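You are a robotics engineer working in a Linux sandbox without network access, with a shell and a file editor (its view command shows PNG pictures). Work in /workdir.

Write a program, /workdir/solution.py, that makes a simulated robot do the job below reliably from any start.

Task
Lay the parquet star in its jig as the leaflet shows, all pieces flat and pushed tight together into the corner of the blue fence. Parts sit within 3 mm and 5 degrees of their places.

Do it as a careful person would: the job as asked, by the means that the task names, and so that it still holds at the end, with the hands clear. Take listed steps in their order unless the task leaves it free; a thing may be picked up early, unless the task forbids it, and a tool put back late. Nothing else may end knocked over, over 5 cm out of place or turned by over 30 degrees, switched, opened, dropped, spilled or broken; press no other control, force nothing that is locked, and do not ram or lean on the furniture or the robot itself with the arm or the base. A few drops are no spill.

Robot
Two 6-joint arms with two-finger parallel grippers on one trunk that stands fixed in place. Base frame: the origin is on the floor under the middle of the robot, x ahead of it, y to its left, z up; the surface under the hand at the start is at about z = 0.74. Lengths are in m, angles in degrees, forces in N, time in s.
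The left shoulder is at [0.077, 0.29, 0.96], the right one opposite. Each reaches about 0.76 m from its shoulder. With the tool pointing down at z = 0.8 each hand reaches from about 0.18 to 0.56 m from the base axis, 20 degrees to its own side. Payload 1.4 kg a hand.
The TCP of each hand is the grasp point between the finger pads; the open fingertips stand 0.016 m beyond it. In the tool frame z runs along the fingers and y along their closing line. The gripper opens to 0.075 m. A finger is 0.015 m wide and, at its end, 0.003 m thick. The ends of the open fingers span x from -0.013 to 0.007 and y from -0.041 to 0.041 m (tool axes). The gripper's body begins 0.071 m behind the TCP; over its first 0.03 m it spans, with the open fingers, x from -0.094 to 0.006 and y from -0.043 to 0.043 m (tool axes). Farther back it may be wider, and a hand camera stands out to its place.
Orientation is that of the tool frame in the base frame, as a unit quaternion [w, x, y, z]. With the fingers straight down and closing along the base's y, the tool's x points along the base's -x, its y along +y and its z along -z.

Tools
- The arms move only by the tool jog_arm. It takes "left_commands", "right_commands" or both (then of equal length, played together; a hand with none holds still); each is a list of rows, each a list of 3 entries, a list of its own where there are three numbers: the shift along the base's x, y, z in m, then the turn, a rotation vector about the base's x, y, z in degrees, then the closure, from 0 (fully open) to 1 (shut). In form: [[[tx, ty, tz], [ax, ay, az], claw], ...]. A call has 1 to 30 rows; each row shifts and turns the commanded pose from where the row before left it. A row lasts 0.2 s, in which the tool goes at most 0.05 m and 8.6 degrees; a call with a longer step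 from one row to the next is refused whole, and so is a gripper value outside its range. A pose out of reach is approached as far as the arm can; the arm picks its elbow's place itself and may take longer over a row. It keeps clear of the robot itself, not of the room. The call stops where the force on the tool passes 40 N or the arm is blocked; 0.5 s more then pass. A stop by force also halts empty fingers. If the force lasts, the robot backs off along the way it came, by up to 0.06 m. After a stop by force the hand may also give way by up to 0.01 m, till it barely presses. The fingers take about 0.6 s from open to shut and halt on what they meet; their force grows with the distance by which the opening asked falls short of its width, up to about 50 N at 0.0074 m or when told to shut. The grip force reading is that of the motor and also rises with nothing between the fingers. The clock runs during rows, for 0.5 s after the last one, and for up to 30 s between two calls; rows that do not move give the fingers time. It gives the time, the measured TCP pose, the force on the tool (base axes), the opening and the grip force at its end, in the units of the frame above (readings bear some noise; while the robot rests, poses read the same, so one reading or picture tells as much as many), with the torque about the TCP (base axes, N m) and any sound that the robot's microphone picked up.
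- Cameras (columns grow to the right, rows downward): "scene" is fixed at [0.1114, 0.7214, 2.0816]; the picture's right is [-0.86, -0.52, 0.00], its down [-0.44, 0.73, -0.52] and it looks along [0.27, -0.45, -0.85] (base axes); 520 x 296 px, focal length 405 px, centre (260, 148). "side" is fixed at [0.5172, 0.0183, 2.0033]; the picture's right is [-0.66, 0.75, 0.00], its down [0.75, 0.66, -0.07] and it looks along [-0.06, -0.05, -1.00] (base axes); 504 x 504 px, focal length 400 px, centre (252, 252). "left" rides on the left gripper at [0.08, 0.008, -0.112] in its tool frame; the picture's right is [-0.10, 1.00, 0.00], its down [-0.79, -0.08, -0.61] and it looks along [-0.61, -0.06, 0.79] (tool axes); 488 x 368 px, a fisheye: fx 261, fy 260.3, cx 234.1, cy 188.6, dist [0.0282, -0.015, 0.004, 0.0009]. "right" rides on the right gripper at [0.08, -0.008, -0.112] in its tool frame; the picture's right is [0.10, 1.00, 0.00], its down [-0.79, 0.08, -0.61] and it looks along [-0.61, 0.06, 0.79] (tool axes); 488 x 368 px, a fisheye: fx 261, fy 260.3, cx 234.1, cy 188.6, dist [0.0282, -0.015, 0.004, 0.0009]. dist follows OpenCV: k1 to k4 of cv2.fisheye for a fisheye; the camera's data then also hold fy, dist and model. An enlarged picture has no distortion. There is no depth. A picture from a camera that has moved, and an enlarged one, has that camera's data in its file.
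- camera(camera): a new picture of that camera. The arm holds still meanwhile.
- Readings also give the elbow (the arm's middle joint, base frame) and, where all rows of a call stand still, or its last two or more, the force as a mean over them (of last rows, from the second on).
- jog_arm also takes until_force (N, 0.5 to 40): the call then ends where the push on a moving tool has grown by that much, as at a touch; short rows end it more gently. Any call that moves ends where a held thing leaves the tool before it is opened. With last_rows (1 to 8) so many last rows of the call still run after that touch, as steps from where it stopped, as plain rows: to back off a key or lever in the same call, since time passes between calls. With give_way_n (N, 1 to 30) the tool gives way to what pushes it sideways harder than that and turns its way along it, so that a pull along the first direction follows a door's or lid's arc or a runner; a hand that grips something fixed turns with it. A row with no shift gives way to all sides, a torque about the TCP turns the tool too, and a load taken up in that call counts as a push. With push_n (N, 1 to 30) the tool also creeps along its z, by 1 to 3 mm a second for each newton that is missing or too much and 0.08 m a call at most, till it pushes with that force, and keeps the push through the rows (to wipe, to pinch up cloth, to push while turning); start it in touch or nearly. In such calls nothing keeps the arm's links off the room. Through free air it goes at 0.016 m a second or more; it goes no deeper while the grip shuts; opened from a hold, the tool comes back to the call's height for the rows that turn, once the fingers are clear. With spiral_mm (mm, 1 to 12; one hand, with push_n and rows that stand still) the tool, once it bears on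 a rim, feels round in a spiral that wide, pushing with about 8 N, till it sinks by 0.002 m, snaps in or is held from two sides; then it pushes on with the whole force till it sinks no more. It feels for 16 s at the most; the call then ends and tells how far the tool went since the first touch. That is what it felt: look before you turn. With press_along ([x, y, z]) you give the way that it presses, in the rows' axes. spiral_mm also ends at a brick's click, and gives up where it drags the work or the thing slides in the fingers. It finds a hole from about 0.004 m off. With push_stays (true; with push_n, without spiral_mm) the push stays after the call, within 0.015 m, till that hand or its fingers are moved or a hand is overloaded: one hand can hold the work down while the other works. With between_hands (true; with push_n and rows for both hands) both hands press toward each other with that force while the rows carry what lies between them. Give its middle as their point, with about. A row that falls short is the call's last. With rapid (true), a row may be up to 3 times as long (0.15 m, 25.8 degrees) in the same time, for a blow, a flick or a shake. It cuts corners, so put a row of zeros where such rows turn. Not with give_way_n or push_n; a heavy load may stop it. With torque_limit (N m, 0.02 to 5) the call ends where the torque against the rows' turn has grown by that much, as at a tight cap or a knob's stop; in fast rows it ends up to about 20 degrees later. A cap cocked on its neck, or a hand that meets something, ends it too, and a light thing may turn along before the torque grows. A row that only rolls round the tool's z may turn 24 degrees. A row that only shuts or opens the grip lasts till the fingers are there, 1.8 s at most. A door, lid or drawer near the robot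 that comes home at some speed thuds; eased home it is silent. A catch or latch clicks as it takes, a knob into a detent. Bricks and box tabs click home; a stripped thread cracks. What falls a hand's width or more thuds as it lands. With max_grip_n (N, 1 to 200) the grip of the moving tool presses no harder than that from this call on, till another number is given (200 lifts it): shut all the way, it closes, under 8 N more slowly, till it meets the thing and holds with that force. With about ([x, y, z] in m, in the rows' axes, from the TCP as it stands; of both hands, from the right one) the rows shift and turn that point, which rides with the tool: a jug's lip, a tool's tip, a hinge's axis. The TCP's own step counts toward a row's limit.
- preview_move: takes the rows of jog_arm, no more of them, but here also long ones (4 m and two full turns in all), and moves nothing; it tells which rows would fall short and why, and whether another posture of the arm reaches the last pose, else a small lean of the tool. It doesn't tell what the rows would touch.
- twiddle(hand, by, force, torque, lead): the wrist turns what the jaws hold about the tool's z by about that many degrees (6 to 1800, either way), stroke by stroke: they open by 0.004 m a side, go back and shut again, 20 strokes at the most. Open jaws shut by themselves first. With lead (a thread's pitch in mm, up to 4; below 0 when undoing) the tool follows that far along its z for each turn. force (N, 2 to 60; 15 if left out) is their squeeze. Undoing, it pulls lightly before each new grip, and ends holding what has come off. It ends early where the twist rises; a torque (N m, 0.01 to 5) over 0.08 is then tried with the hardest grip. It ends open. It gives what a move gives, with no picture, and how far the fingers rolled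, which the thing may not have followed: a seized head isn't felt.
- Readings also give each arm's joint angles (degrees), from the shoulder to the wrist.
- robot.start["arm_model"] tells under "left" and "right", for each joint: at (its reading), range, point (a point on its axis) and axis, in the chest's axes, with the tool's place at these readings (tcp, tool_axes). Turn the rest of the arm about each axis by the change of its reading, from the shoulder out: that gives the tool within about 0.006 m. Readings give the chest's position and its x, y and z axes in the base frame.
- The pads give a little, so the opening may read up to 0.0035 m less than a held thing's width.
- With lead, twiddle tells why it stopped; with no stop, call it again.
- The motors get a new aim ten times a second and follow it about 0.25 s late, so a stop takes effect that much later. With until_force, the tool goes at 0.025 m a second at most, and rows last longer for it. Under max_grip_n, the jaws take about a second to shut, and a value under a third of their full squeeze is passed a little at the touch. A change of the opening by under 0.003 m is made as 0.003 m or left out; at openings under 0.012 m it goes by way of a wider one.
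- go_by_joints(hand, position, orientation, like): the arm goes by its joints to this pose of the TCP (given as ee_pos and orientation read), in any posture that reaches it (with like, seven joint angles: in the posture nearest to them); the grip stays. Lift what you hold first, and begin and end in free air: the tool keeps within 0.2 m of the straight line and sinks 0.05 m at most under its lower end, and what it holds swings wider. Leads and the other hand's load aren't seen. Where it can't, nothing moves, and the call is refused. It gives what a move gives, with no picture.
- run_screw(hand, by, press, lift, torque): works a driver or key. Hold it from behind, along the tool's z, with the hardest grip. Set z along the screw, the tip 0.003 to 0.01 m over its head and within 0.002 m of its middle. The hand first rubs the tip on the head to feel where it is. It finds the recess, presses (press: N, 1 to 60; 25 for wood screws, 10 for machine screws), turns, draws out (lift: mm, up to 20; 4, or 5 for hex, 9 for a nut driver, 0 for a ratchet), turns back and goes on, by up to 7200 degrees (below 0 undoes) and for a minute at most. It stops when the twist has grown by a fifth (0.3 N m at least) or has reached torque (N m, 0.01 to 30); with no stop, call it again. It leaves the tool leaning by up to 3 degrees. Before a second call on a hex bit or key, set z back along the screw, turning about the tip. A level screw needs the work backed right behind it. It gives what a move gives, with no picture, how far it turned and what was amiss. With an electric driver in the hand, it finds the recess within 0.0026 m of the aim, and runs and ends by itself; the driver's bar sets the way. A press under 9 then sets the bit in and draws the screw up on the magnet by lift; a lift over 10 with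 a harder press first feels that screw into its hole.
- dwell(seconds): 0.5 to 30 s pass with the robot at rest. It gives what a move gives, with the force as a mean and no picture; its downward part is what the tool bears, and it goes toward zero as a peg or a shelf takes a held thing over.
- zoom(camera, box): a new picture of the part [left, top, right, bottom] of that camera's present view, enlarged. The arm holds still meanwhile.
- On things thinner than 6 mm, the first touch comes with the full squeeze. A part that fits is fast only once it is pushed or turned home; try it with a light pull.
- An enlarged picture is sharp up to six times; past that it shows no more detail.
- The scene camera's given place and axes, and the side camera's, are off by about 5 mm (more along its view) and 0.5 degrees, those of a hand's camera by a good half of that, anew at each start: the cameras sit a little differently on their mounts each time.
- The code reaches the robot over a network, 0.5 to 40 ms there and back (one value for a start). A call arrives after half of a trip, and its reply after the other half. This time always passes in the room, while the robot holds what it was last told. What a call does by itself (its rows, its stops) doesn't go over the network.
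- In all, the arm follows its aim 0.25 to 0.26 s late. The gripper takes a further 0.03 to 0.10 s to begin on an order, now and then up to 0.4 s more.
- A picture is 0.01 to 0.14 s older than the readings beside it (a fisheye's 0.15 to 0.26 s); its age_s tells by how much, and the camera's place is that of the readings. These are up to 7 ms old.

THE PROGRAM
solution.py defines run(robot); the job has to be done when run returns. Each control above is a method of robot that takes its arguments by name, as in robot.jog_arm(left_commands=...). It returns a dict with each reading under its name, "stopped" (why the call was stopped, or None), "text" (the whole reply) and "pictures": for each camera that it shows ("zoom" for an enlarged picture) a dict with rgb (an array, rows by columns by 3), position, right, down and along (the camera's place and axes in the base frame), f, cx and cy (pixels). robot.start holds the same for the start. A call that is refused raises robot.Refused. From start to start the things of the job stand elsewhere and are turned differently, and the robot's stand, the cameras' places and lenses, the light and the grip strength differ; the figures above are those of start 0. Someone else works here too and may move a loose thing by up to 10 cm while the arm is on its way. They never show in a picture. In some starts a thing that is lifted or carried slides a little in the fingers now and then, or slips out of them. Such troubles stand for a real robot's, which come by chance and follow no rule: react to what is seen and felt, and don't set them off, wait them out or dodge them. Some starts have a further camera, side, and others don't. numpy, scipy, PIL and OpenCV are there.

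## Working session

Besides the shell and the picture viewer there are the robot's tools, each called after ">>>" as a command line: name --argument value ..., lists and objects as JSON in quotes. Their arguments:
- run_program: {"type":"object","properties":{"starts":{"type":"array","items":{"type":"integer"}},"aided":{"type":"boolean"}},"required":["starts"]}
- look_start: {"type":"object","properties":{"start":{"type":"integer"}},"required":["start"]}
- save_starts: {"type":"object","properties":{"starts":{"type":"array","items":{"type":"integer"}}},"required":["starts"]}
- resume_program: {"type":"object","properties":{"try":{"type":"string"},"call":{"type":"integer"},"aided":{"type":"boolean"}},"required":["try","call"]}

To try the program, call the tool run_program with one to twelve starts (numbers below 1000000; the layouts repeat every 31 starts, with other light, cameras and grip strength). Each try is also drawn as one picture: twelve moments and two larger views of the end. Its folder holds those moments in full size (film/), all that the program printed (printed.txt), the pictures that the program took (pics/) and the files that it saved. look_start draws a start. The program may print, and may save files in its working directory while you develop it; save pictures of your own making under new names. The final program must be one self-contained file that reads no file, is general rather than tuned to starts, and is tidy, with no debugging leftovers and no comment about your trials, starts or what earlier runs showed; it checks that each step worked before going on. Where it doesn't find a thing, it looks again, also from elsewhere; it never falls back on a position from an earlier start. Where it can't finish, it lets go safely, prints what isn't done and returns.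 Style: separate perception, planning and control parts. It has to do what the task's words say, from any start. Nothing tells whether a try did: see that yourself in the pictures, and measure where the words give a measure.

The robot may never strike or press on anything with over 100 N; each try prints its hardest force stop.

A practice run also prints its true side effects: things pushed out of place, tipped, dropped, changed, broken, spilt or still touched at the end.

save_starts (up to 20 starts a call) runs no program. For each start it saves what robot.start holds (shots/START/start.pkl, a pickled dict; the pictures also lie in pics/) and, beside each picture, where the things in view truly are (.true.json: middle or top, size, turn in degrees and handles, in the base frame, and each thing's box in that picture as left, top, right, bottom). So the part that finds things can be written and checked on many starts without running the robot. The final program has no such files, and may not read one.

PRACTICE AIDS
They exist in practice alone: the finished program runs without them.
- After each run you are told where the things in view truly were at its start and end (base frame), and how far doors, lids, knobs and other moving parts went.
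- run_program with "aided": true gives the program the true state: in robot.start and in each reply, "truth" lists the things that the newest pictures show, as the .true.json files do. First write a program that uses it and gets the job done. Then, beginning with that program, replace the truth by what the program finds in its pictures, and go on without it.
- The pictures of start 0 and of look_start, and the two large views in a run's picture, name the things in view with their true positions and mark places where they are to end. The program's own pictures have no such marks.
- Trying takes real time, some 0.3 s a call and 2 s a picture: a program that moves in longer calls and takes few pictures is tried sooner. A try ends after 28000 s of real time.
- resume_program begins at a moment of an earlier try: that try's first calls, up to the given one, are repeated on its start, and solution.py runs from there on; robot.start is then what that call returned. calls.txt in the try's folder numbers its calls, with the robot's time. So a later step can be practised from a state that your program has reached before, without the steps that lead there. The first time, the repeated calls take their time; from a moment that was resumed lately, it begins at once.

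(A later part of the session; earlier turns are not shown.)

```bash
cd /workdir; sed -n 290,600p src/f_plan.py
```

```text
    stroke: np.ndarray
    outcome: dict
    gain: float
    drag: bool = False


class PushSearch:
    """Looks for the push after which cost(poses of the pieces) is least."""

    def __init__(self, world, pieces, cost, longest, rng):
        self.room, self.pieces, self.cost, self.rng = Room(world), pieces, cost, rng
        self.level, self.steps = pieces[0].level, int(longest / SLIDE_STEP)
        self.poses = np.array([piece.pose for piece in pieces])
        self.outlines = np.array([piece.outline for piece in pieces])

    def draw(self, shares, ways, scatter, hands, count=3000):
        """Random pushes on the pieces, each about along its way."""
        rng, rows = self.rng, np.arange(count)
        pushes = np.zeros((count, 9))
        pushes[:, PIECE] = piece = rng.choice(len(shares), count, p=shares / shares.sum())
        pushes[:, HAND] = hand = rng.choice([list(HANDS).index(name) for name in hands], count)
        pushes[:, WAY] = way = ways[piece] + rng.normal(0, scatter, count)
        outlines = self.outlines[piece] - self.poses[piece, None, :2]
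        sideways = cross(direction(way)[:, None], outlines)
        share = np.where(rng.random(count) < 0.5, rng.normal(0, 0.2, count), rng.uniform(-1, 1, count))
        pushes[:, SIDEWAYS] = abs(share) * np.where(share > 0, sideways.max(1), sideways.min(1))
        faces, sides = -normals(outlines), length(np.roll(outlines, -1, 1) - outlines)
        face = ((faces * direction(way)[:, None]).sum(-1) * (sides > MM) + rng.uniform(0, 0.4, (count, 4))).argmax(1)
        offset = self.poses[piece, :2] - np.array([shoulder(name)[:2] for name in HANDS])[hand]
        style = rng.choice(4, count, p=(0.4, 0.15, 0.3, 0.15))
        square_on = bearing(faces[rows, face]) + np.pi * rng.integers(0, 2, count) + np.pi / 2 * (style == 1)
        pushes[:, HEADING] = np.where(style < 2, square_on, bearing(offset) + rng.normal(0, 20 * DEG, count))
        pushes[:, TILT] = np.clip((length(offset) - 0.45) * 3.6 + rng.normal(0.1, 0.22, count), -10 * DEG, 50 * DEG)
        widest = np.clip(sides[rows, face] - 18 * MM, 14 * MM, MAX_OPENING)
        pushes[:, OPENING] = (style == 0) * (rng.random(count) < 0.8) * widest * rng.choice((0.75, 1), count)
        stretched = (length(offset) > 0.63) & (style != 0) & (rng.random(count) < (length(offset) - 0.6) / 0.1)
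        pushes[stretched, HEADING] = (bearing(offset) + rng.normal(0, 6 * DEG, count))[stretched]
        pushes[stretched, TILT] = rng.uniform(45, 66, stretched.sum()) * DEG
        pushes[stretched, ROLL] = rng.uniform(-90, 90, stretched.sum()) * DEG
        pushes[:, RUN_UP] = rng.uniform(3 * MM, 7 * MM, count)
        return pushes

    def prepare(self, pushes, most):
        """The pushes that a hand can make, with their first postures, longest strokes and effort."""
        ways, piece = direction(pushes[:, WAY]), pushes[:, PIECE].astype(int)
        starts = posture(np.zeros(3), *pushes[:, [HEADING, TILT, ROLL]].T)
        tips = apply(tool_frame(starts)[:, None], finger_corners(pushes[:, OPENING])[:, :, 0])
        starts[:, 2] = self.level + FINGER_HEIGHT + MM - tips[..., 2].min((1, 2))
        prints, _ = finger_prints(starts, pushes[:, OPENING], self.level + THICKNESS)
        starts[:, :2] = self.poses[piece, :2] + pushes[:, [SIDEWAYS]] * ways[:, ::-1] * (-1, 1) - 0.17 * ways
        for _ in range(7):
            apart = gap(prints + starts[:, None, None, :2], self.outlines[piece, None]).min(1)
            starts[:, :2] += (apart - pushes[:, RUN_UP])[:, None] * ways
        keep = np.flatnonzero(apart < pushes[:, RUN_UP] + MM)
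        keep = keep[self.spare(pushes[keep], starts[keep]) > 0]
        gaps = self.room.finger_gap(starts[keep], pushes[keep, OPENING])
        keep, gaps = keep[gaps > MM][:most], gaps[gaps > MM][:most]
        pushes, starts = pushes[keep], starts[keep]
        marks = np.linspace(0, self.steps, 8)
        path = shifted(starts[:, None], SLIDE_STEP * marks[:, None] * ways[keep, None])
        free = np.cumprod((self.spare(pushes, path) > 0) & (self.room.body_gap(path, pushes[:, [OPENING]]) > 3 * MM), 1).sum(1)
        effort = np.exp(-gaps / (1.5 * MM)) + 0.1 * abs(pushes[:, ROLL]) + 0.1 * np.maximum(pushes[:, TILT] - 0.6, 0)
        effort += self.room.misgiving(starts) + 0.3 * np.exp(-self.spare(pushes, starts) / (4 * DEG))
        return pushes[free > 1], starts[free > 1], marks[free - 1][free > 1], effort[free > 1]

    def spare(self, pushes, postures):
        """The joint room that each push's hand has at its postures."""
        spare = np.zeros(postures.shape[:-1])
        for index, hand in enumerate(HANDS):
            own = pushes[:, HAND] == index
            spare[own] = self.room.working_room(hand, postures[own], self.level)
        return spare

    def rate(self, pushes, starts, longest, effort, repeats=1):
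        """The cost after each push and each step of it, over repeats with errors, and the poses."""
        errors = self.rng.normal(0, 1, (repeats, 3)) * (np.arange(repeats) > 0)[:, None]
        prints, _ = finger_prints(starts, pushes[:, OPENING], self.level + THICKNESS)
        prints = prints + 1.3 * MM * errors[:, None, None, None, :2]
        poses = slide([piece.shape for piece in self.pieces], self.poses, self.room.walls(self.level),
                      prints.reshape(-1, 2, 4, 2), np.tile(direction(pushes[:, WAY]), (repeats, 1)), self.steps + 1,
                      np.repeat(np.exp(0.35 * errors[:, 2]), len(pushes)))
        costs = self.cost(poses).reshape(repeats, len(pushes), -1).mean(0)
        steps = np.arange(self.steps + 1)
        costs = sum(share * costs[:, np.maximum(steps + lag, 0)] for lag, share in zip(range(-3, 2), (0.1, 0.2, 0.3, 0.3, 0.1)))
        return np.where(steps <= longest[:, None], costs + effort[:, None] + 0.025 * steps, np.inf), poses

    def best(self, pushes):
        """The best of these pushes and of their neighbours, or None if none is worth making."""
        for most, kept in ((200, 10), (110, 8)):
            batch = self.prepare(pushes, most)
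            if not len(batch[0]):
                return None
            leaders = np.argsort(self.rate(*batch)[0].min(1))[:kept]
            batch = [part[leaders] for part in batch]
            jiggled = np.tile(batch[0], (30, 1))
            pushes = np.vstack([batch[0], jiggled + self.rng.normal(0, 1, jiggled.shape) * PUSH_JIGGLE])
        costs, poses = self.rate(*batch, repeats=9)
        index, step = np.unravel_index(costs.argmin(), costs.shape)
        push, start = batch[0][index], batch[1][index]
        gain = float(self.cost(self.poses[None, None])[0, 0] - costs.min())
        if gain < LEAST_GAIN:
            return None
        return Push(list(HANDS)[int(push[HAND])], self.pieces[int(push[PIECE])], start, push[OPENING],
                    step * SLIDE_STEP * direction(push[WAY]), dict(zip(self.pieces, poses[index, max(step - 1, 0)])), gain)

    def best_drag(self, hands):
        """The best way to draw the first piece along a free path with a finger laid on its top."""
        piece, steps, ways = self.pieces[0], np.arange(self.steps + 1), direction(np.arange(0, 360, 10) * DEG)
        poses = np.tile(self.poses, (len(ways), len(steps), 1, 1))
        poses[:, :, 0, :2] += SLIDE_STEP * steps[:, None] * ways[:, None]
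        gaps = Room(self.room.world, but=piece).piece_gap(piece.shape, poses[:, :, 0], self.level)
        costs = np.where(np.cumprod(gaps > min(gaps[0, 0], 3 * MM) - 0.3 * MM, 1), self.cost(poses) + 0.025 * steps, np.inf)
        gains = costs[0, 0] - costs
        hand = min(hands, key=lambda hand: length(piece.pose[:2] - shoulder(hand)[:2]))
        plans = []
        for side, tilt, opening in itertools.product((1, -1), DRAG_TILTS, (0, 35 * MM)):
            heading = bearing(piece.pose[:2] - shoulder(hand)[:2]) - side * 16 * DEG
            postures, touches, wedges = finger_on_top(piece, heading, tilt, side * np.pi / 2, opening)
            usable = (self.room.joint_room(hand, postures) > 0) & (self.room.body_gap(postures, opening) > 6 * MM)
            if not usable.any():
                continue
            postures, touches, wedges = postures[usable], touches[usable], wedges[usable]
            steady = np.tanh(-outside(touches + TIPPING_LEAD * ways[:, None, None], piece.outline) / (5 * MM))
            holds = np.clip(0.3 + np.moveaxis(wedges @ ways.T, -1, 0), 0, 1)
            odds = (steady * holds).mean(-1) - 0.07 * self.room.misgiving(postures) - 2 * length(touches[:, 0] - piece.pose[:2])
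            for way, touch in enumerate(odds.argmax(1)):
                slip = outside(touches[touch, 0] + (SLIDE_STEP * steps[:, None] + TIPPING_LEAD / 2) * ways[way], piece.outline)
                step = gains[way, :max((slip < 0).sum(), 7)].argmax()
                plans.append(Push(hand, piece, postures[touch], opening, (step * SLIDE_STEP + DRAG_SLACK) * ways[way],
                                  {piece: poses[way, step, 0]}, gains[way, step] * odds[way, touch] * (1 - tilt / 4), drag=True))
        for plan in sorted(plans, key=lambda plan: -plan.gain):
            end = shifted(plan.posture, plan.stroke)[None]
            if plan.gain > LEAST_GAIN and self.room.body_gap(end, plan.opening) > 6 * MM and self.room.joint_room(hand, end) > 0:
                return plan
        return None


def finger_on_top(piece, heading, tilt, roll, opening):
    """Postures that lay a slanting finger on a piece; for each, and for some errors of it, where the
    finger touches and which way it wedges the piece. It wedges where its tip reaches over an edge."""
    bare = posture(np.zeros(3), heading, tilt, roll)
    edges = min(apply(tool_frame(bare), finger_corners(opening)[:, :2, 2:]), key=lambda finger: finger[..., 2].min())
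    tip = edges[0].mean(0)
    underside = np.linspace(edges[0], edges[1], 14)[:9]
    underside = np.concatenate([underside.mean(1, keepdims=True), underside], 1).reshape(-1, 3) - tip
    errors = np.vstack([(0, 0), 3 * MM * direction(np.arange(6) * np.pi / 3)])
    tips = piece.pose[:2] + np.array(list(itertools.product(np.arange(-36, 37, 2) * MM, repeat=2)))
    points = tips[:, None, None] + errors[:, None] + underside[:, :2]
    over = outside(points, piece.outline) < 0
    usable, first = over.any(-1).all(-1), over.argmax(-1)
    touches = np.take_along_axis(points, first[..., None, None], 2)[usable, :, 0]
    across = normals(piece.outline)
    crossed = (touches @ across.T - (across * piece.outline).sum(1)).argmax(-1)
    return (shifted(bare, raised(tips[usable], piece.level + THICKNESS) - tip), touches,
            -across[crossed] * (first[usable, :, None] > 2))


def misfit(shape, poses, target):
    """About how far a piece's corners are from where they belong."""
    return np.hypot(length(poses[..., :2] - target[:2]), 0.7 * shape.radius * wrap(poses[..., 2] - target[2], shape.period))


def plan_seating(world, targets, rng, hands=tuple(HANDS)):
    """The push that brings pieces nearest to their targets, given as (pose, tolerance) in the room."""
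    pieces = list(targets) + [piece for piece in world.pieces if piece.present and piece.level == BOARD and piece not in targets]

    def cost(poses):
        return sum(np.hypot(misfit(piece.shape, poses[:, :, i], target), tolerance) / MM
                   for i, (piece, (target, tolerance)) in enumerate(targets.items()))

    errors = np.array([misfit(piece.shape, piece.pose, target) for piece, (target, _) in targets.items()])
    ways = np.array([bearing(target[:2] - piece.pose[:2] + MM) for piece, (target, _) in targets.items()])
    search = PushSearch(world, pieces, cost, min(errors.max() * 1.2 + 22 * MM, 80 * MM), rng)
    return search.best(search.draw(errors**2, ways, 30 * DEG, hands))


def grip_reach():
    """How far from its shoulder a hand grips, for headings from 0 to 180 degrees off the arm's."""
    radii = np.arange(0.3, 0.75, 0.004)
    tips = raised(shoulder("left")[:2] + np.outer(radii, (1, 0)), TABLE + 8 * MM)[:, None, None]
    low = posture(tips, np.arange(0, 181, 5)[:, None] * DEG, TILTS)
    spare = joint_room(backward("left", tool_frame(np.stack([low, shifted(low, (0, 0, CRUISE - TABLE))])))).min(0)
    return (radii[:, None] * (spare > LEAST_JOINT_ROOM).any(-1)).max(0)


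GRIP_REACH = grip_reach()
NEAREST_GRIP = 0.26


def grip_lack(shape, poses, others, margin):
    """About how far a piece has to move before a hand can grip it among these outlines."""
    points, headings = placed(GRIPS[shape][:, :2], poses), poses[..., None, 2] + GRIPS[shape][:, 2]
    arms = points - np.array([shoulder(hand)[:2] for hand in HANDS]).reshape((2,) + (1,) * (points.ndim - 1) + (2,))
    reach = np.interp(abs(wrap(headings - bearing(arms))), np.arange(0, 181, 5) * DEG, GRIP_REACH)
    out_of_reach = np.maximum(np.maximum((length(arms) - reach).min(0), NEAREST_GRIP - points[..., 0]) + margin, 0)
    pads = np.array(list(itertools.product((-14 * MM, 0, 14 * MM), np.array([-1, 1]) * (GRIP_WIDTH[shape] / 2 + 5 * MM))))
    pads = (points[..., None, :] + rotated(pads, headings[..., None])).reshape(poses.shape[:-1] + (-1, 2))
    across = normals(others)
    apart = (across @ pads.swapaxes(-1, -2)[..., None, :, :] - (across * others).sum(-1)[..., None]).max(-2).min(-2)
    cramped = np.maximum(5 * MM + margin / 2 - apart.reshape(headings.shape + (-1,)).min(-1), 0)
    return (out_of_reach + 1.5 * cramped + 8 * MM * GRIPS[shape][:, 3]).min(-1)


def plan_fetch(world, piece, margin, rng, hands=tuple(HANDS)):
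    """The push or drag that brings a piece nearest to where it can be gripped."""
    pieces = [piece] + [other for other in world.pieces if other is not piece and other.present
                        and other.level == piece.level and gap(other.outline, piece.outline) < 0.11]
    walls = Room(world).walls(piece.level)
    shoulders = np.array([shoulder(hand)[:2] for hand in HANDS])

    def remoteness(poses):
        beyond = np.maximum(length(poses[..., None, :2] - shoulders).min(-1) - 0.7 + 4 * margin, 0)
        return 1.5 * beyond + 3 * np.maximum(outside(poses[..., :2], world.work_area) + 10 * MM, 0)

    def cost(poses):
        some = poses[:, ::3]
        others = [placed(other.shape.outline, some[:, :, i]) for i, other in enumerate(pieces) if i]
        others = np.stack(others + [np.broadcast_to(wall, some.shape[:2] + wall.shape) for wall in walls], 2)
        shoved = length(some[:, :, 1:, :2] - search.poses[1:, :2]).sum(-1) * (0.1 if piece.level == TABLE else 1)
        total = grip_lack(piece.shape, some[:, :, 0], others, margin) + remoteness(some).sum(-1) + shoved
        return np.repeat(total, 3, 1)[:, :poses.shape[1]] / (3 * MM)

    search = PushSearch(world, pieces, cost, 84 * MM, rng)
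    shares = np.array([4.0] + [gap(other.outline, piece.outline) < 15 * MM for other in pieces[1:]])
    drag = search.best_drag(hands)
    if drag and length(piece.pose[:2] - shoulders).min() > 0.675:
        return drag
    push = search.best(search.draw(shares, np.full(len(pieces), np.pi), 80 * DEG, hands, 5000))
    return max(filter(None, (push, drag)), key=lambda plan: plan.gain, default=None)


# ======================================================================================
# Planning: getting a piece to lie flat again
# ======================================================================================

RAKE_STROKES = np.arange(5, 240, 5) * MM


def reach_of(polygon, way):
    """How far a polygon reaches from its origin along a way."""
    across = normals(polygon)
    return ((across * polygon).sum(1) / np.maximum(across @ way, 1e-9)).min() * way


def rake_ways(world, piece, at):
    """The ways to topple a standing piece or to sweep one off what it rests on, each with its
    cost, the stroke that it takes, and the height of the piece's edge where it is to be pushed."""
    shape, standing = piece.shape, abs(at[2, 2]) < 0.5
    rim = apply(at, raised(along(closed(inset(shape.outline, -4 * MM)), 6 * MM)[0], THICKNESS / 2))
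    normal = direction(bearing(at[:2, 2]))
    for way in (normal, -normal) if standing else direction(np.arange(0, 360, 15) * DEG):
        if standing:
            strokes, landing = np.array([35 * MM]), rim[None, :, :2] + (rim[:, 2:] - rim[:, 2].min() + 6 * MM) * way
            edge = apply(at, raised(reach_of(shape.outline, at[2, :2])[None], THICKNESS / 2))[0, 2]
        else:
            strokes, landing = RAKE_STROKES, rim[:, :2] + RAKE_STROKES[:, None, None] * way
            edge = apply(at, raised(reach_of(shape.outline, -way @ at[:2, :2])[None], THICKNESS))[0, 2]
        heights = world.ground(landing, piece)
        uneven = (heights > np.minimum(heights.min(1, keepdims=True), BOARD)).mean(1)
        costs = strokes / 0.04 + 2.5 * (uneven > 0) + 8 * uneven
        costs += np.maximum(outside(landing.mean(1), world.work_area) + 10 * MM, 0) / (5 * MM)
        costs += 10 * (outside(landing, world.leaflet.outline(world.jig)).min(1) < 0)
        yield way, costs.min(), strokes[costs.argmin()], edge


def plan_rake(world, piece, at, hands=tuple(HANDS)):
    """A push, high above everything else, after which a piece at this frame should lie flat."""
    room, standing, options = Room(world, but=piece), abs(at[2, 2]) < 0.5, []
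    points = apply(at, piece.shape.edge_points)
    middle, top = apply(at, np.array([(0, 0, THICKNESS / 2)]))[0, :2], points[:, 2].max()
    for (way, cost, stroke, edge), hand in itertools.product(list(rake_ways(world, piece, at)), hands):
        headings = np.r_[bearing(middle - shoulder(hand)[:2]) + np.arange(-60, 61, 20) * DEG, bearing(way), bearing(-way)]
        heading, tilt, depth = np.array(list(itertools.product(
            headings, np.array([0, 18, 36, 50]) * DEG, np.array([4, 7] if standing else [1, 4, 7, 10, 13]) * MM))).T
        foremost = 6 * MM * np.sin(tilt) * np.sign(direction(heading) @ way)
        starts = posture(raised(np.tile(middle, (len(depth), 1)), edge - depth - foremost), heading, tilt)
        lead = ((finger_prints(starts, 0 * depth, top)[0] - middle) @ way).max((1, 2))
        rear = ((middle - points[abs(cross(way, points[:, :2] - middle)) < 14 * MM, :2]) @ way).max()
        starts = shifted(starts, -np.outer(lead + rear + 6 * MM, way))
        path = shifted(starts[:, None], np.outer(np.linspace(0, stroke + 10 * MM, 3 + int(stroke / (15 * MM))), way))
        usable = np.flatnonzero((room.working_room(hand, path, TABLE) > 0).all(1))
        if len(usable):
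            path, shut = path[usable], np.zeros(path[usable].shape[:2])
            free = (room.finger_gap(shifted(path, (0, 0, -2 * MM)), shut) > MM) & (room.body_gap(path, shut) > 3 * MM)
            costs = cost + room.misgiving(starts) + tilt / 2 + (lead / (8 * MM) + depth / (4 * MM) if standing else -depth / (5 * MM))
            options += [(costs[i], hand, starts[i], (stroke + 10 * MM) * way) for i in usable[free.all(1)]]
    if not options:
        return None
    cost, hand, start, stroke = min(options, key=lambda option: option[0])
    return Push(hand, piece, start, 0, stroke, {}, -cost)
```

```bash
cd /workdir; cat src/g_control.py src/h_job.py
```

```text
from f_plan import *

# ======================================================================================
# Control: moving an arm, gripping, putting down and pushing
# ======================================================================================

ROWS_PER_CALL = 30
BLOCKED = 6 * MM


class Arm:
    """Moves one arm so that its tool truly follows postures, as far as the world knows its errors."""

    def __init__(self, robot, world, hand):
        self.robot, self.world, self.hand = robot, world, hand
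        self.take(robot.start)
        self.aim, self.asked, self.load = self.reading, self.opening, None
        self.posture, self.aim_known = self.present_posture(), True

    def take(self, reply):
        self.reading, self.opening = read_tool(reply, self.hand), reply[self.hand + "_gripper_width"]

    @property
    def tool(self):
        return self.world.tool(self.hand, self.reading)

    @property
    def lag(self):
        """How far the fingertips are from where they were sent."""
        return fingertips(self.tool) - self.posture[:3]

    def present_posture(self):
        return upright_posture(self.tool)

    def play(self, postures, rest=1):
        """Sends the tool through postures, a row each, and tells whether it got to the end."""
        closure, rows = float(np.clip(1 - self.asked / MAX_OPENING, 0, 1)), []
        if len(postures):
            self.posture = postures[-1]
            for aim in forward(self.hand, within_limits(self.world.joints_for(self.hand, tool_frame(postures)))):
                shift, spin = aim[:3, 3] - self.aim[:3, 3], rotation_vector(aim[:3, :3] @ self.aim[:3, :3].T) / DEG
                parts = 1 + int(max(length(shift) / 0.049, length(spin) / 8.5))
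                rows += [[(shift / parts).tolist(), (spin / parts).tolist(), closure]] * parts
                self.aim = aim
        rows += [[[0, 0, 0], [0, 0, 0], closure]] * rest
        for first in range(0, len(rows), ROWS_PER_CALL):
            reply = self.robot.jog_arm(**{self.hand + "_commands": rows[first:first + ROWS_PER_CALL]})
            self.take(reply)
            if reply["stopped"]:
                self.recover()
                return False
        return True

    def recover(self):
        """After a stop the robot aims at where the tool has come to rest."""
        self.take(self.robot.dwell(seconds=1))
        self.aim, self.posture, self.aim_known = self.reading, self.present_posture(), False

    def straight(self, goal, stride=9 * MM, rest=1):
        return self.play(line(self.posture, goal, stride), rest)

    def travel(self, goal, opening=None):
        """Rises clear of the pieces and goes to a posture in free air."""
        top = cruising(self.posture, self.load)
        rise = line(self.posture, top, 12 * MM) if top[2] > self.posture[2] + MM else np.zeros((0, 6))
        if opening is not None and abs(opening - self.asked) > MM:
            if len(rise) and not self.play(rise, 0):
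                return False
            rise, self.asked = rise[:0], opening
        if not self.play(np.vstack([rise, route(self.world, self.hand, top, goal, self.load)]), 2):
            return False
        astray = length(self.reading[:3, 3] - self.aim[:3, 3])
        if astray > (9 * MM if self.aim_known else 3 * MM):
            self.aim = self.reading
            self.straight(self.posture, rest=2)
        self.aim_known = True
        return True

    def lower(self, goal):
        """Comes down to a posture and tells whether nothing was in the way."""
        free = self.straight(goal) and self.lag[2] < BLOCKED
        if not free:
            self.world.mishaps.append(goal)
        return free

    def set_opening(self, opening):
        self.asked = opening
        self.play([])

    def look(self, calibrate=False):
        view = View(self.robot.camera(camera=self.hand)["pictures"][self.hand])
        if calibrate:
            self.world.calibrate_mount(self.hand, view, self.opening)
        self.world.observe(self.hand, view, self.reading, self.opening, self.load)
        return view

    def holds(self, shape):
        return -5 * MM < self.opening - GRIP_WIDTH[shape] < 2.5 * MM

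    def pick(self, plan):
        """Grips a piece; if that fails, the fingers are open again."""
        if not (self.travel(cruising(plan.posture), plan.opening) and self.lower(plan.posture)):
            return False
        planned = tool_frame(plan.posture)
        slip = (inverse(self.tool) @ planned)[:3, 3] * (1, 0, 1)
        self.set_opening(0)
        if not self.holds(plan.piece.shape):
            self.world.mishaps.append(plan.posture)
            self.set_opening(plan.opening)
            return False
        self.load = Load(plan.piece, frame(slip) @ inverse(planned) @ plan.piece.frame, plan.posture)
        plan.piece.present, plan.piece.in_hand = False, True
        return True

    def put_down(self, goal):
        """Lowers the load to a pose in the jig's frame, and tells whether it got there."""
        def there():
            pose = compose(self.world.jig.pose, goal)
            return holding(self.load, pose, self.world.level_at(pose[:2]))

        for _ in range(2):
            if not (self.travel(cruising(there(), self.load)) and self.holds(self.load.piece.shape)):
                return False
            self.look()
            if length(there()[:2] - self.posture[:2]) > 1.5 * MM:
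                self.straight(cruising(there(), self.load))
            if self.lower(shifted(there(), (0, 0, -MM))):
                return True
        return False

    def put_back(self):
        """Returns the load, if it is still there, to where it was taken."""
        if self.holds(self.load.piece.shape):
            self.travel(cruising(self.load.origin, self.load))
            self.lower(self.load.origin)
        self.let_go(2 * UNSURE)

    def let_go(self, spread):
        """Opens the fingers a little and notes that the load lies under them."""
        load, self.load = self.load, None
        self.world.put_by(self.hand, load.piece, flat_pose(self.tool @ load.grasp), spread)
        load.piece.sightings = 2
        self.set_opening(GRIP_WIDTH[load.piece.shape] + 2 * RELEASE)

    def push(self, plan):
        """Makes a push and draws back from the piece; tells whether the fingers got down to it."""
        if not (self.travel(cruising(plan.posture), plan.opening) and self.lower(plan.posture)):
            return False
        way = plan.stroke / max(length(plan.stroke), MM)
        if self.straight(shifted(plan.posture, plan.stroke), 6 * MM):
            back = min(4 * MM - min(self.lag[:2] @ way, 0), length(plan.stroke))
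            self.straight(shifted(self.posture, -back * way), rest=0)
        return True

    def drag(self, plan):
        """Draws a piece along by its top; the arm's give sets the force."""
        planned_at = plan.piece.pose
        if not self.travel(cruising(plan.posture), plan.opening):
            return False
        self.look()
        touch = shifted(plan.posture, (plan.piece.pose - planned_at)[:2])
        self.world.mishaps.append(plan.posture)
        depth = np.interp(length(touch[:2] - shoulder(self.hand)[:2]), (0.4, 0.7), (5 * MM, 15 * MM))
        if not (self.straight(cruising(touch)) and self.straight(shifted(touch, (0, 0, -depth)))):
            return False
        return self.straight(shifted(self.posture, plan.stroke), 6 * MM)

    def rake(self, plan):
        """Like a push, but the fingers come from higher up and go back there."""
        rise = (0, 0, CRUISE - TABLE)
        if self.travel(shifted(plan.posture, rise), plan.opening) and self.lower(plan.posture):
            self.straight(shifted(plan.posture, plan.stroke), 6 * MM)
            self.world.mishaps.append(plan.posture)
        self.straight(shifted(self.posture, rise))
from g_control import *

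# ======================================================================================
# The job
# ======================================================================================

# Views of the table for the left hand, mirrored for the right: x, y, z, heading, tilt.
SURVEY = [(0.45, 0.17, 0.93, -20, 10), (0.52, 0.15, 0.91, -35, 18), (0.60, 0.34, 0.93, 0, 28), (0.50, 0.36, 0.93, 0, 10),
          (0.38, 0.18, 0.93, -10, 0), (0.38, 0.45, 0.93, 5, 0), (0.26, 0.36, 0.95, 0, 0)]
WIDER_SURVEY = [(0.26, 0.14, 0.93, -25, 0), (0.26, 0.56, 0.93, 25, 0), (0.40, 0.57, 0.91, 25, 10), (0.53, 0.52, 0.90, 20, 24),
                (0.63, 0.40, 0.88, -5, 35), (0.60, 0.20, 0.90, -20, 32), (0.50, 0.30, 0.90, -50, 15), (0.36, 0.02, 0.92, -30, 5)]
PARKED = (0.26, 0.42, 0.95, 0, 0)
# The error that a laid piece may keep, by the number of tries that did not lessen it.
ALLOWANCES = np.array([1.5, 1.8, 2.4, 2.4, 2.4, 2.4, 3, 3, 4]) * MM
STEPS_PER_SLOT = 40
SEEK_OFFSETS = 0.08 * np.array([(0, 0), (-1, 0), (0, 1), (1, 0), (0, -1)])


def sided(hand, view):
    x, y, z, heading, tilt = view
    return posture((x, y * HANDS[hand], z), heading * HANDS[hand] * DEG, tilt * DEG)


class Unfinished(Exception):
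    """The job cannot be brought to its end."""


class Job:
    def __init__(self, robot):
        self.world = World(robot.start)
        self.arms = {hand: Arm(robot, self.world, hand) for hand in HANDS}
        self.arm = self.arms["right"]
        self.rng = np.random.default_rng(0)
        self.laid = {}
        self.setbacks = Counter()
        self.handled = None

    def use(self, hand):
        """Makes this the working arm, with the other out of its way."""
        if hand != self.arm.hand:
            self.park(self.arm)
            self.arm = self.arms[hand]
        return self.arm

    def park(self, arm):
        goal = sided(arm.hand, PARKED)
        if length(goal[:3] - arm.posture[:3]) > 0.1:
            arm.travel(goal)

    # ---- looking

    def all_found(self):
        return all(self.world.count(shape) >= PIECES_PER_SHAPE for shape in PIECE_SHAPES)

    def survey(self):
        for hand in HANDS:
            arm = self.use(hand)
            for index, view in enumerate(SURVEY):
                arm.travel(sided(hand, view), MAX_OPENING)
                picture = arm.look(calibrate=index == 0)
                if self.world.jig and index < 4:
                    self.world.leaflet.watch(picture, self.world.jig)
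        self.search_table(WIDER_SURVEY)
        if not self.world.jig:
            raise Unfinished("the jig was not found")
        self.world.note_area()

    def search_table(self, views):
        """Looks from more places, each time a little differently, till every piece is found."""
        for hand in sorted(HANDS, key=lambda hand: hand != self.arm.hand):
            for view in views:
                if self.all_found():
                    return
                self.use(hand).travel(sided(hand, view + self.rng.uniform(-1, 1, 5) * (0.015, 0.03, 0.01, 12, 2)))
                self.arm.look()

    def inspect(self, hand, piece, near=None, shunned=()):
        """Looks at where a piece should be, from elsewhere if need be; tells whether it lies flat there."""
        arm, tried, top = self.use(hand), [], piece.top
        for _ in range(3):
            tried.append(viewpoint(self.world, hand, piece.top if piece.present else top,
                                   arm.posture if near is None else near, [*shunned, *tried]))
            arm.travel(tried[-1])
            view = arm.look()
            if piece.seen_at < self.world.pictures:
                self.world.loosen(piece, UNSURE / 2)
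            elif not self.world.surprised:
                break
        piece.present &= piece.seen_at > self.world.pictures - len(tried)
        if piece.present and piece.score < CLEAR_SCORE:
            piece.present = self.world.find_stray(view, piece, piece.pose[:2], 40 * MM) is None
        part_overlaps(self.world)
        return piece.present

    def look_at(self, hand, corners, near=None, distance=0.19):
        arm = self.use(hand)
        arm.travel(viewpoint(self.world, hand, corners, arm.posture if near is None else near, distance=distance))
        return arm.look()

    def seek(self, piece):
        """Looks all round where a piece was last, and rakes it if it has not come to lie flat."""
        top = piece.top
        for offset in SEEK_OFFSETS + self.rng.normal(0, 0.02 * piece.searches, SEEK_OFFSETS.shape):
            corners = top + (*offset, 0)
            spot = corners.mean(0)[:2]
            view = self.look_at(min(HANDS, key=lambda hand: length(spot - shoulder(hand)[:2]) - 0.08 * (hand == self.arm.hand)),
                                corners, distance=0.26)
            at = self.world.find_stray(view, piece, piece.pose[:2] if piece.present else spot, 0.04 if piece.present else 0.12)
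            if at is not None and self.rake(piece, at) or not self.world.is_missing(piece):
                return
        piece.searches += 1

    def just_seen(self, hand, piece):
        """Whether this hand's last picture, taken close by, showed the piece."""
        return (hand == self.arm.hand and piece.seen_at == self.world.pictures
                and length(self.arm.posture[:2] - piece.pose[:2]) < 0.12)

    def checked(self, planner):
        """A plan that is made, or made anew, after a close look with the hand that is to act."""
        plan = planner(tuple(HANDS), None)
        if plan is None or self.just_seen(plan.hand, plan.piece):
            return plan, plan is None
        if not self.inspect(plan.hand, plan.piece, plan.posture):
            return None, False
        return planner((plan.hand,), plan.piece), False

    # ---- acting

    def carry(self, plan):
        """Carries a piece and tells whether it was put down where planned."""
        arm, piece, self.handled = self.use(plan.hand), plan.piece, plan.piece
        if not arm.pick(plan):
            self.world.loosen(piece, UNSURE / 2)
            self.inspect(plan.hand, piece)
            return False
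        done = arm.put_down(plan.goal)
        if done:
            arm.let_go(UNSURE / 4)
        else:
            arm.put_back()
        return self.inspect(plan.hand, piece) and done

    def push(self, plan):
        arm, self.handled = self.use(plan.hand), plan.piece
        pushed = arm.drag(plan) if plan.drag else arm.push(plan)
        for piece, pose in plan.outcome.items():
            way = misfit(piece.shape, pose, piece.pose)
            if pushed:
                self.world.state[piece.index] = pose
            slack = (1.5 * MM if piece is plan.piece else 0.3 * MM) + 0.25 * way
            self.world.loosen(piece, slack * np.array([1, 1, 1.5 / piece.shape.radius]))
        self.inspect(plan.hand, plan.piece)

    def rake(self, piece, at):
        """Rakes a piece that seems to rest at this frame, if a second look bears that out."""
        plan = plan_rake(self.world, piece, at)
        if plan is None:
            return False
        view = self.look_at(plan.hand, apply(at, raised(piece.shape.outline, THICKNESS)), plan.posture)
        at = self.world.find_stray(view, piece, piece.pose[:2] if piece.present else at[:2, 3], 30 * MM)
        plan = None if at is None else plan_rake(self.world, piece, at, [plan.hand])
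        if plan is None:
            return False
        self.arm.rake(plan)
        self.world.put(piece, np.r_[at[:2, 3] + 0.8 * plan.stroke, flat_pose(at)[2]])
        piece.present, self.handled = False, piece
        return True

    # ---- the pattern

    def target(self, slot):
        """A slot's pose in the jig's frame for now."""
        if slot.leeway:
            later = SLOTS[SLOTS.index(slot) + 2]
            if later not in self.laid or self.error(later) > 3 * MM:
                return slot.pose - (slot.leeway, 0, 0)
        return slot.pose

    def error(self, slot):
        return misfit(slot.shape, relative(self.world.jig.pose, self.laid[slot].pose), self.target(slot))

    def tolerance(self, slot):
        return 1.0 if self.target(slot) is slot.pose else 3.0

    def loose_pieces(self):
        return [piece for piece in self.world.pieces if piece.present and piece not in self.laid.values()]

    def fetch(self, pieces):
        """Pushes one of these pieces toward where it can be gripped."""
        def lack(piece):
            others = [other.outline for other in self.world.pieces if other.present and other is not piece]
            return grip_lack(piece.shape, piece.pose, np.array(others), 0) + 10 * MM * self.setbacks[piece]

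        piece = min(pieces, key=lack)
        self.setbacks[piece] += 1
        margin = min(10 + 4 * self.setbacks[piece], 30) * MM
        plan, _ = self.checked(lambda hands, _: plan_fetch(self.world, piece, margin, self.rng, hands) if piece.present else None)
        if plan:
            self.push(plan)

    def move(self, pieces, target):
        """Takes one step toward having one of these pieces at target, or off the board with none.

        Gives the piece once it has been put down there.
        """
        def planner(hands, chosen):
            plans = [plan_carry(self.world, piece, target, self.rng, hands, 2.5 * MM if self.setbacks[piece] < 5 else MM)
                     for piece in ([chosen] if chosen else pieces)]
            return min(filter(None, plans), key=lambda plan: plan.cost + self.setbacks[plan.piece] / 2, default=None)

        plan, hopeless = self.checked(planner)
        if hopeless:
            self.fetch(pieces)
        elif plan and self.carry(plan):
            return plan.piece if plan.final else None
        elif plan:
            self.setbacks[plan.piece] += 1
        return None

    def search_everywhere(self, slot):
        """Searches the whole table for a piece that this slot lacks, and again where it was lost."""
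        self.setbacks[slot.shape] += 1
        if self.setbacks[slot.shape] > 5:
            raise Unfinished(f"a {slot.shape.name} is nowhere to be seen")
        self.search_table(SURVEY + WIDER_SURVEY)
        for piece in self.world.pieces:
            if piece.shape is slot.shape and self.world.is_missing(piece):
                self.seek(piece)

    def fill(self, slot):
        """Takes one step toward having a piece at this slot."""
        loose = self.loose_pieces()
        kin = [piece for piece in loose if piece.shape is slot.shape]
        place = compose(self.world.jig.pose, slot.pose)
        in_the_way = [piece for piece in loose if piece.level == BOARD
                      and gap(piece.outline, placed(slot.shape.outline, place)) < 45 * MM]
        nearly_there = [piece for piece in in_the_way if piece in kin and misfit(slot.shape, piece.pose, place) < 25 * MM]
        if not kin:
            self.search_everywhere(slot)
        elif nearly_there:
            self.laid[slot] = nearly_there[0]
        elif any(piece not in kin for piece in in_the_way) or len(in_the_way) > 1:
            self.move(in_the_way, None)
        elif piece := self.move(in_the_way or kin, self.target(slot)):
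            self.laid[slot] = piece

    def lay_anew(self, slot):
        """Tries to lift a piece that pushing does not seat, and to put it down again."""
        piece = self.laid.pop(slot)
        for _ in range(3):
            if piece.present and self.move([piece], self.target(slot)):
                self.laid[slot] = piece
                return

    def excess(self, slot):
        """A laid piece's error as a share of what it may keep."""
        return self.error(slot) / self.tolerance(slot) / ALLOWANCES[min(self.setbacks[slot], len(ALLOWANCES) - 1)]

    def tighten(self):
        """Takes one step toward having the laid pieces in their places; tells whether any was left."""
        def planner(hands, _):
            targets = {piece: (compose(self.world.jig.pose, self.target(slot)), 0.6 * MM * self.tolerance(slot) ** 1.5)
                       for slot, piece in self.laid.items() if piece.present}
            return plan_seating(self.world, targets, self.rng, hands)

        worst = max(self.laid, key=self.excess)
        if self.excess(worst) < 1:
            return False
        errors = {slot: self.error(slot) for slot in self.laid}
        plan, hopeless = self.checked(planner)
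        if plan:
            self.push(plan)
        elif hopeless:
            self.world.loosen(self.laid[worst], UNSURE / 8)
            self.inspect(self.arm.hand, self.laid[worst], shunned=[self.arm.posture])
        if max(error - self.error(slot) for slot, error in errors.items() if error > errors[worst] / 2) < 0.6 * MM + errors[worst] / 10:
            self.setbacks[worst] += 1
            if self.setbacks[worst] % 4 == 0 and self.excess(worst) > 1:
                self.lay_anew(worst)
        return True

    def account_for_all(self):
        """Takes one step toward knowing where every piece lies; tells whether any was left.

        The piece that was handled last comes first, since it may hide others.
        """
        missing = [piece for piece in self.world.pieces if not piece.present and (
            piece in self.laid.values() or self.world.is_missing(piece) and not piece.searches)]
        if not missing:
            return False
        piece = self.handled if self.handled in missing else missing[0]
        if piece in self.laid.values():
            piece.present = piece is not self.handled
            if not (piece.present and self.inspect(self.arm.hand, piece)):
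                self.laid = {slot: other for slot, other in self.laid.items() if other is not piece}
        else:
            self.seek(piece)
        return True

    def complete(self, slots):
        """Works till these slots are filled and tight."""
        for _ in range(STEPS_PER_SLOT):
            if self.account_for_all():
                continue
            self.laid = {slot: piece for slot, piece in self.laid.items() if piece.level == BOARD}
            empty = [slot for slot in slots if slot not in self.laid]
            if empty:
                self.fill(empty[0])
            elif not self.tighten():
                return
        raise Unfinished(f"piece {len(slots)} of {len(SLOTS)} ({slots[-1].shape.name}) could not be laid")

    def review(self):
        """Looks over the whole star anew, from several sides."""
        for piece in self.laid.values():
            self.world.loosen(piece, UNSURE / 10)
        for slot in SLOTS:
            self.setbacks[slot] = 0
            if slot.shape is SQUARE:
                piece = self.laid[slot]
                self.inspect("left" if slot.pose[1] > -PANEL / 2 else "right", piece)

    def do(self):
        self.survey()
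        for count in range(1, len(SLOTS) + 1):
            self.complete(SLOTS[:count])
        self.review()
        self.complete(SLOTS)

    def undone(self):
        """The pieces that are not in their places, by their numbers in the order of laying."""
        return [f"{number} ({slot.shape.name})" for number, slot in enumerate(SLOTS, 1)
                if slot not in self.laid or self.error(slot) > 3 * MM]

    def withdraw(self):
        """Puts back what is still held and takes the hands out of the way."""
        self.arm.recover()
        if self.arm.load:
            self.arm.put_back()
        self.park(self.arm)


def run(robot):
    job = Job(robot)
    try:
        job.do()
    except Exception as trouble:
        print(f"Stopped: {trouble}.")
    undone = job.undone()
    print(f"Not in place: pieces {', '.join(undone)}." if undone else "The parquet star is laid.")
    try:
        job.withdraw()
    except robot.Refused as refusal:
        print(f"The hand could not be taken away: {refusal}")
```

```bash
cd /workdir; cat dev/real.py dev/rp.py; cat dev/tracing.py; cat dev/s3.py; cat dev/sol_dev.py; grep -n "t[0-9]* (7\|t[0-9]* (6" runs/034_start112/log.txt | head -20
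```

```text
# tracing for runs on the simulated robot
from tracing import *
from t12 import draw
import copy
N=[0]; SNAP=True
def before_obs(W,hand,view,reading,opening,load=None):
    N[0]+=1
    if SNAP:
        pic=dict(PIC[0]); pic['rgb']=cv2.imencode('.png',pic['rgb'])[1]
        pickle.dump((W,hand,pic,reading,opening,load),open('snap/%03d.pkl'%N[0],'wb'))
    return fingertips(W.tool(hand,reading)),{p:(p.pose,p.present) for p in W.pieces},load and load.grasp
def after_obs(W,r,c,hand,view,reading,opening,load=None):
    d=(fingertips(view.camera@inverse(view.mount))-c[0])*1e3; ev=[]
    for p in W.pieces:
        if p not in c[1]: ev.append('+'+nm(p)+ps(p.pose))
        elif c[1][p][1] and not p.present: ev.append('LOST %s %.2f'%(nm(p),p.score))
        elif p.present and not c[1][p][1]: ev.append('FOUND '+nm(p)+ps(p.pose))
        elif p.present and misfit(p.shape,p.pose,c[1][p][0])>4*MM: ev.append('%s moved %.0f'%(nm(p),misfit(p.shape,p.pose,c[1][p][0])*1e3))
    if load: ev.append('held %.2f %s %.1f'%(load.score,((load.grasp-c[2])[:3,3]*1e3),rotation_vector(load.grasp[:3,:3]@c[2][:3,:3].T)[1]/DEG))
    seen=[p for p in W.things if p.seen_at==W.pictures]
    log('      pic',N[0],hand[0],'tip',d,'seen',len(seen),'%.2f'%np.mean([p.score for p in seen] or [0]),'J%.2f'%W.jig.score if W.jig in seen else '',' '.join(ev))
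    im=PIC[0]['rgb'].copy()
    for p in W.things: draw(view,im,p.shape,p.pose,p.level,(0,255,0) if p.seen_at==W.pictures else (255,0,255))
    if load:
        P=view.pixels(apply(inverse(view.mount)@load.grasp,raised(along(closed(load.piece.shape.outline),.004)[0],THICKNESS))); cv2.polylines(im,[np.int32(P*16)],True,(0,255,255),1,cv2.LINE_AA,4)
    cv2.imwrite('%d.jpg'%N[0],im[...,::-1],[cv2.IMWRITE_JPEG_QUALITY,92])
PIC=[None]
wrapm(View,'__init__',lambda v,pic:PIC.__setitem__(0,pic))
wrapm(World,'observe',before_obs,after_obs)
wrapm(Arm,'take',None,lambda a,r,c,reply:(setattr(a,'reply',reply),reply.get('stopped') and log('   STOPPED',reply['stopped'])))
wrapm(Arm,'lower',None,lambda a,r,c,g:log('    lower',r,a.lag*1e3,'F',np.array(a.reply[a.hand+'_contact_force'])))
wrapm(Arm,'straight',None,lambda a,r,c,g,stride=0,rest=1:stride==6*MM and log('    stroke lag',a.lag*1e3,'F',np.array(a.reply[a.hand+'_contact_force'])))
wrapm(Arm,'pick',None,lambda a,r,c,p:log('    picked',r,'%.1f'%(a.opening*1e3)))
def go(robot,upto=None,Job_=Job):
    os.makedirs('snap',exist_ok=True); job,res=main(robot,Job_,upto=upto); print(res); pickle.dump(job.world,open('world.pkl','wb'))
    for cam in ('side','scene'):
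        try:
            v=View(robot.start['pictures'][cam]); c=v.pixels(v.local(raised(placed(np.array([[-.122,-.122]]),job.world.jig.pose),BOARD)))[0]
            r=robot.zoom(camera=cam,box=[int(x) for x in np.r_[c-60,c+60]]); cv2.imwrite('end.png',r['pictures']['zoom']['rgb'][...,::-1]); break
        except Exception: pass
def resumed(robot,run,n):
    """job continuing from the moment of picture n of an earlier run"""
    W=pickle.load(open('/workdir/runs/%s/snap/%03d.pkl'%(run,n),'rb')); hand=W[1]; W=W[0]
    class R(Job):
        def __init__(s,robot):
            s.world=W; s.arms={h:Arm(robot,W,h) for h in HANDS}; s.arm=s.arms[hand]; s.rng=np.random.default_rng(0); s.setbacks=Counter(); s.handled=None; s.laid={}
            for a in s.arms.values(): a.aim_known=False
            for sl in SLOTS:
                for p in W.pieces:
                    if p.present and p.shape is sl.shape and misfit(p.shape,relative(W.jig.pose,p.pose),sl.pose)<.013: s.laid[sl]=p
        def survey(s): pass
    return R
# replay helpers for snapshots
import sys; sys.path[:0]=['/workdir/src','/workdir/dev']
from tracing import *
from t12 import draw
from view import mosaic
def snap(run,n):
    W,hand,pic,reading,opening,load=pickle.load(open('/workdir/runs/%s/snap/%03d.pkl'%(run,n),'rb')); pic['rgb']=cv2.imdecode(pic['rgb'],1)
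    v=View(pic); v.rgb=pic['rgb']; return W,hand,v,reading,opening,load
def annotate(W,v,k=1):
    im=cv2.resize(v.rgb,None,fx=k,fy=k,interpolation=cv2.INTER_CUBIC)
    for p in W.things: draw(v,im,p.shape,p.pose,p.level,(0,255,0) if p.seen_at==W.pictures else (255,0,255),k)
    return im
# development tracing: wraps the program's methods, writes log.txt
import sys,time,pickle,copyreg,traceback,functools,os
import h_job as H
from h_job import *
import h_job,g_control,f_plan
np.set_printoptions(suppress=True,linewidth=200,precision=1)
SH={s.name:s for s in PIECE_SHAPES+(JIG,)}
def _shape(n): return SH[n]
copyreg.pickle(Shape,lambda s:(_shape,(s.name,)))
def _slot(i): return SLOTS[i]
copyreg.pickle(Slot,lambda s:(_slot,(SLOTS.index(s),)))
NAMES='A B S1 T1 T2 D1 D2 D4 D3 S2 S3 D6 D5 D8 D7 S4 T3 T4 C D'.split()
LOG=[None]; T0=[time.time()]; COUNT={}
def log(*a):
    print('%4d'%(time.time()-T0[0]),*a,file=LOG[0],flush=True)
def nm(p): return {'m':'m','w':'w','o':'s','c':'t','a':'r','j':'J'}[p.shape.name[0]]+(str(p.world.pieces.index(p)) if p.shape is not JIG else '')
def ps(p): return '(%.0f,%.0f,%.0f)'%(p[0]*1e3,p[1]*1e3,wrap(p[2])/DEG)
def pp(P): return '(%.0f,%.0f,%.0f h%.0f t%.0f r%.0f)'%(*(P[:3]*1e3),wrap(P[3])/DEG,P[4]/DEG,P[5]/DEG)
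def errs(job,all=False):
    out=[]
    for s,p in job.laid.items():
        e=relative(job.world.jig.pose,p.pose)-job.target(s)
        if all or job.error(s)>1.0*MM: out.append('%s(%.1f,%.1f,%.1f)'%(NAMES[SLOTS.index(s)],e[0]*1e3,e[1]*1e3,wrap(e[2],s.shape.period)/DEG))
    return ' '.join(out)
def wrapm(cls,name,before=None,after=None):
    f=getattr(cls,name)
    @functools.wraps(f)
    def g(self,*a,**k):
        c=before(self,*a,**k) if before else None; r=f(self,*a,**k)
        if after: after(self,r,c,*a,**k)
        return r
    setattr(cls,name,g)
def count(k): COUNT[k]=COUNT.get(k,0)+1
wrapm(Job,'complete',lambda j,s:log('=====',NAMES[len(s)-1]))
wrapm(Job,'carry',lambda j,p:(count('carry'),log('CARRY',p.hand,nm(p.piece),ps(p.piece.pose),pp(p.posture),'open %.0f'%(p.opening*1e3),'->',ps(p.goal),'final' if p.final else 'STAGE','cost %.1f'%p.cost)),
      lambda j,r,c,p:log('   carried',r,'off',((relative(j.world.jig.pose,p.piece.pose)-p.goal)[:2]*1e3),'%.1f'%(wrap(relative(j.world.jig.pose,p.piece.pose)[2]-p.goal[2],p.piece.shape.period)/DEG)))
wrapm(Job,'push',lambda j,p:(count('push'),log('DRAG' if p.drag else 'PUSH',p.hand,nm(p.piece),ps(p.piece.pose),pp(p.posture),'open %.0f'%(p.opening*1e3),'by',(p.stroke*1e3).round(),'gain %.1f'%p.gain,'expect',ps(p.outcome[p.piece]))),
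      lambda j,r,c,p:log('   pushed',ps(p.piece.pose),'miss',(p.piece.pose-p.outcome[p.piece])[:2]*1e3,'%.1f'%(wrap((p.piece.pose-p.outcome[p.piece])[2],p.piece.shape.period)/DEG),'|',errs(j)))
wrapm(Job,'lay_anew',lambda j,s:(count('anew'),log('ANEW',NAMES[SLOTS.index(s)],errs(j))))
wrapm(Job,'review',None,lambda j,r,c:log('REVIEW',errs(j)))
wrapm(Job,'fetch',lambda j,p:(count('fetch'),log('fetch',[nm(q) for q in p])))
wrapm(Job,'search_table',lambda j,p:None if j.all_found() else (count('search'),log('SEARCH, have',sum(p.present for p in j.world.pieces))))
wrapm(Job,'seek',lambda j,p:(count('seek'),log('SEEK',nm(p),ps(p.pose))),lambda j,r,c,p:log('   sought',p.present,ps(p.pose)))
def fd(at): return 'None' if at is None else '(%.0f,%.0f,z%.0f n%.2f)'%(*at[:2,3]*1e3,(at[2,3]-TABLE)*1e3,at[2,2])
wrapm(World,'find_stray',None,lambda W,r,c,v,p,*a:r is not None and log('      STRAY',nm(p),fd(r)))
wrapm(Job,'rake',None,lambda j,r,c,p,at:log('   raked',r))
wrapm(Arm,'rake',lambda a,p:(count('rake'),log('RAKE',p.hand,nm(p.piece),pp(p.posture),'by',(p.stroke*1e3).round(),'cost %.1f'%-p.gain)))
def _old(self,k):
    if k=='searches': return 0
    raise AttributeError(k)
Thing.__getattr__=_old
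def main(robot,Job_=Job,upto=None,logfile='log.txt'):
    LOG[0]=open(logfile,'w'); T0[0]=time.time(); COUNT.clear(); job=Job_(robot); c0=time.process_time(); res='DONE'
    if upto: del SLOTS[upto:]
    try: job.do()
    except Unfinished as e: res='UNFINISHED '+str(e)
    except Exception: res='CRASH '+traceback.format_exc()[-700:]
    log(res,COUNT,'cpu %.0f'%(time.process_time()-c0)); log(errs(job,True))
    try: job.park(job.arm)
    except Exception: pass
    return job,res+' %s cpu %.0f max err %.1f'%(COUNT,time.process_time()-c0,max([job.error(s) for s in job.laid]+[0])*1e3)
from rp import *
for run,ns,idx in (('034_start112',(134,135,136,138,139,140,141),19),('034_start118',(142,143,144,145,271),10),('034_start107',(29,30,31),2)):
  for n in ns:
    W,hand,v,reading,opening,load=snap(run,n); W.observe(hand,v,reading,opening,load); p=W.pieces[idx]; LOG[0]=open('/dev/null','w')
    t=time.time(); at=W.find_stray(v,p,p.pose[:2],.1); t1=time.time(); pl=None if at is None else plan_rake(W,p,at)
    print(run,n,p.present,fd(at),'%.1f %.1f'%(t1-t,time.time()-t1),pl and (pl.hand,pp(pl.posture),pl.stroke*1e3,round(pl.gain,1)))
import sys; sys.path[:0]=['/workdir/dev','/workdir/src']
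import real
def run(robot): real.go(robot)
45: 193 PUSH left r7 (571,79,89) (546,85,761 h-1 t34 r0) open 75 by [73. 10.] gain 57.0 expect (629,86,89)
51: 217 PUSH right r7 (629,77,89) (614,-32,761 h57 t41 r0) open 0 by [ 3. 24.] gain 7.9 expect (629,86,89)
59: 236 PUSH right r13 (606,-242,-94) (583,-372,749 h11 t32 r0) open 0 by [-31.  52.] gain 9.1 expect (601,-206,-105)
112: 378 PUSH left t18 (555,60,89) (528,51,761 h-32 t35 r0) open 0 by [59. 25.] gain 51.1 expect (604,83,88)
118: 399 PUSH right t18 (595,82,92) (560,80,762 h-1 t51 r0) open 0 by [24.  0.] gain 8.5 expect (605,82,88)
124: 417 PUSH left t18 (604,78,89) (592,46,760 h-6 t30 r0) open 0 by [11.  9.] gain 1.7 expect (605,80,88)
353:1039 DRAG left t19 (800,405,-85) (819,378,776 h-8 t62 r90) open 35 by [-21.  37.] gain 7.5 expect (782,436,-85)
359:1053 DRAG left t19 (788,436,-90) (815,416,776 h-5 t62 r90) open 35 by [-24.  20.] gain 9.6 expect (769,452,-90)
365:1063 DRAG left t19 (771,454,-92) (798,475,776 h-4 t62 r90) open 35 by [-25. -42.] gain 13.7 expect (750,417,-92)
371:1075 DRAG left t19 (754,418,-90) (774,442,761 h-6 t48 r90) open 0 by [-24. -28.] gain 13.3 expect (735,395,-90)
377:1088 DRAG left t19 (735,392,-86) (752,411,761 h24 t48 r-90) open 0 by [-27. -16.] gain 13.5 expect (714,380,-86)
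383:1105 PUSH left t19 (716,376,-85) (730,418,750 h3 t49 r34) open 0 by [-61. -57.] gain 64.3 expect (700,343,-32)
392:1130 PUSH left t19 (675,334,-90) (687,364,750 h-45 t50 r0) open 0 by [-65. -53.] gain 63.0 expect (638,288,-54)
398:1142 PUSH left t19 (613,287,-92) (623,328,748 h-20 t27 r0) open 0 by [-25. -50.] gain 31.6 expect (609,254,-61)
```

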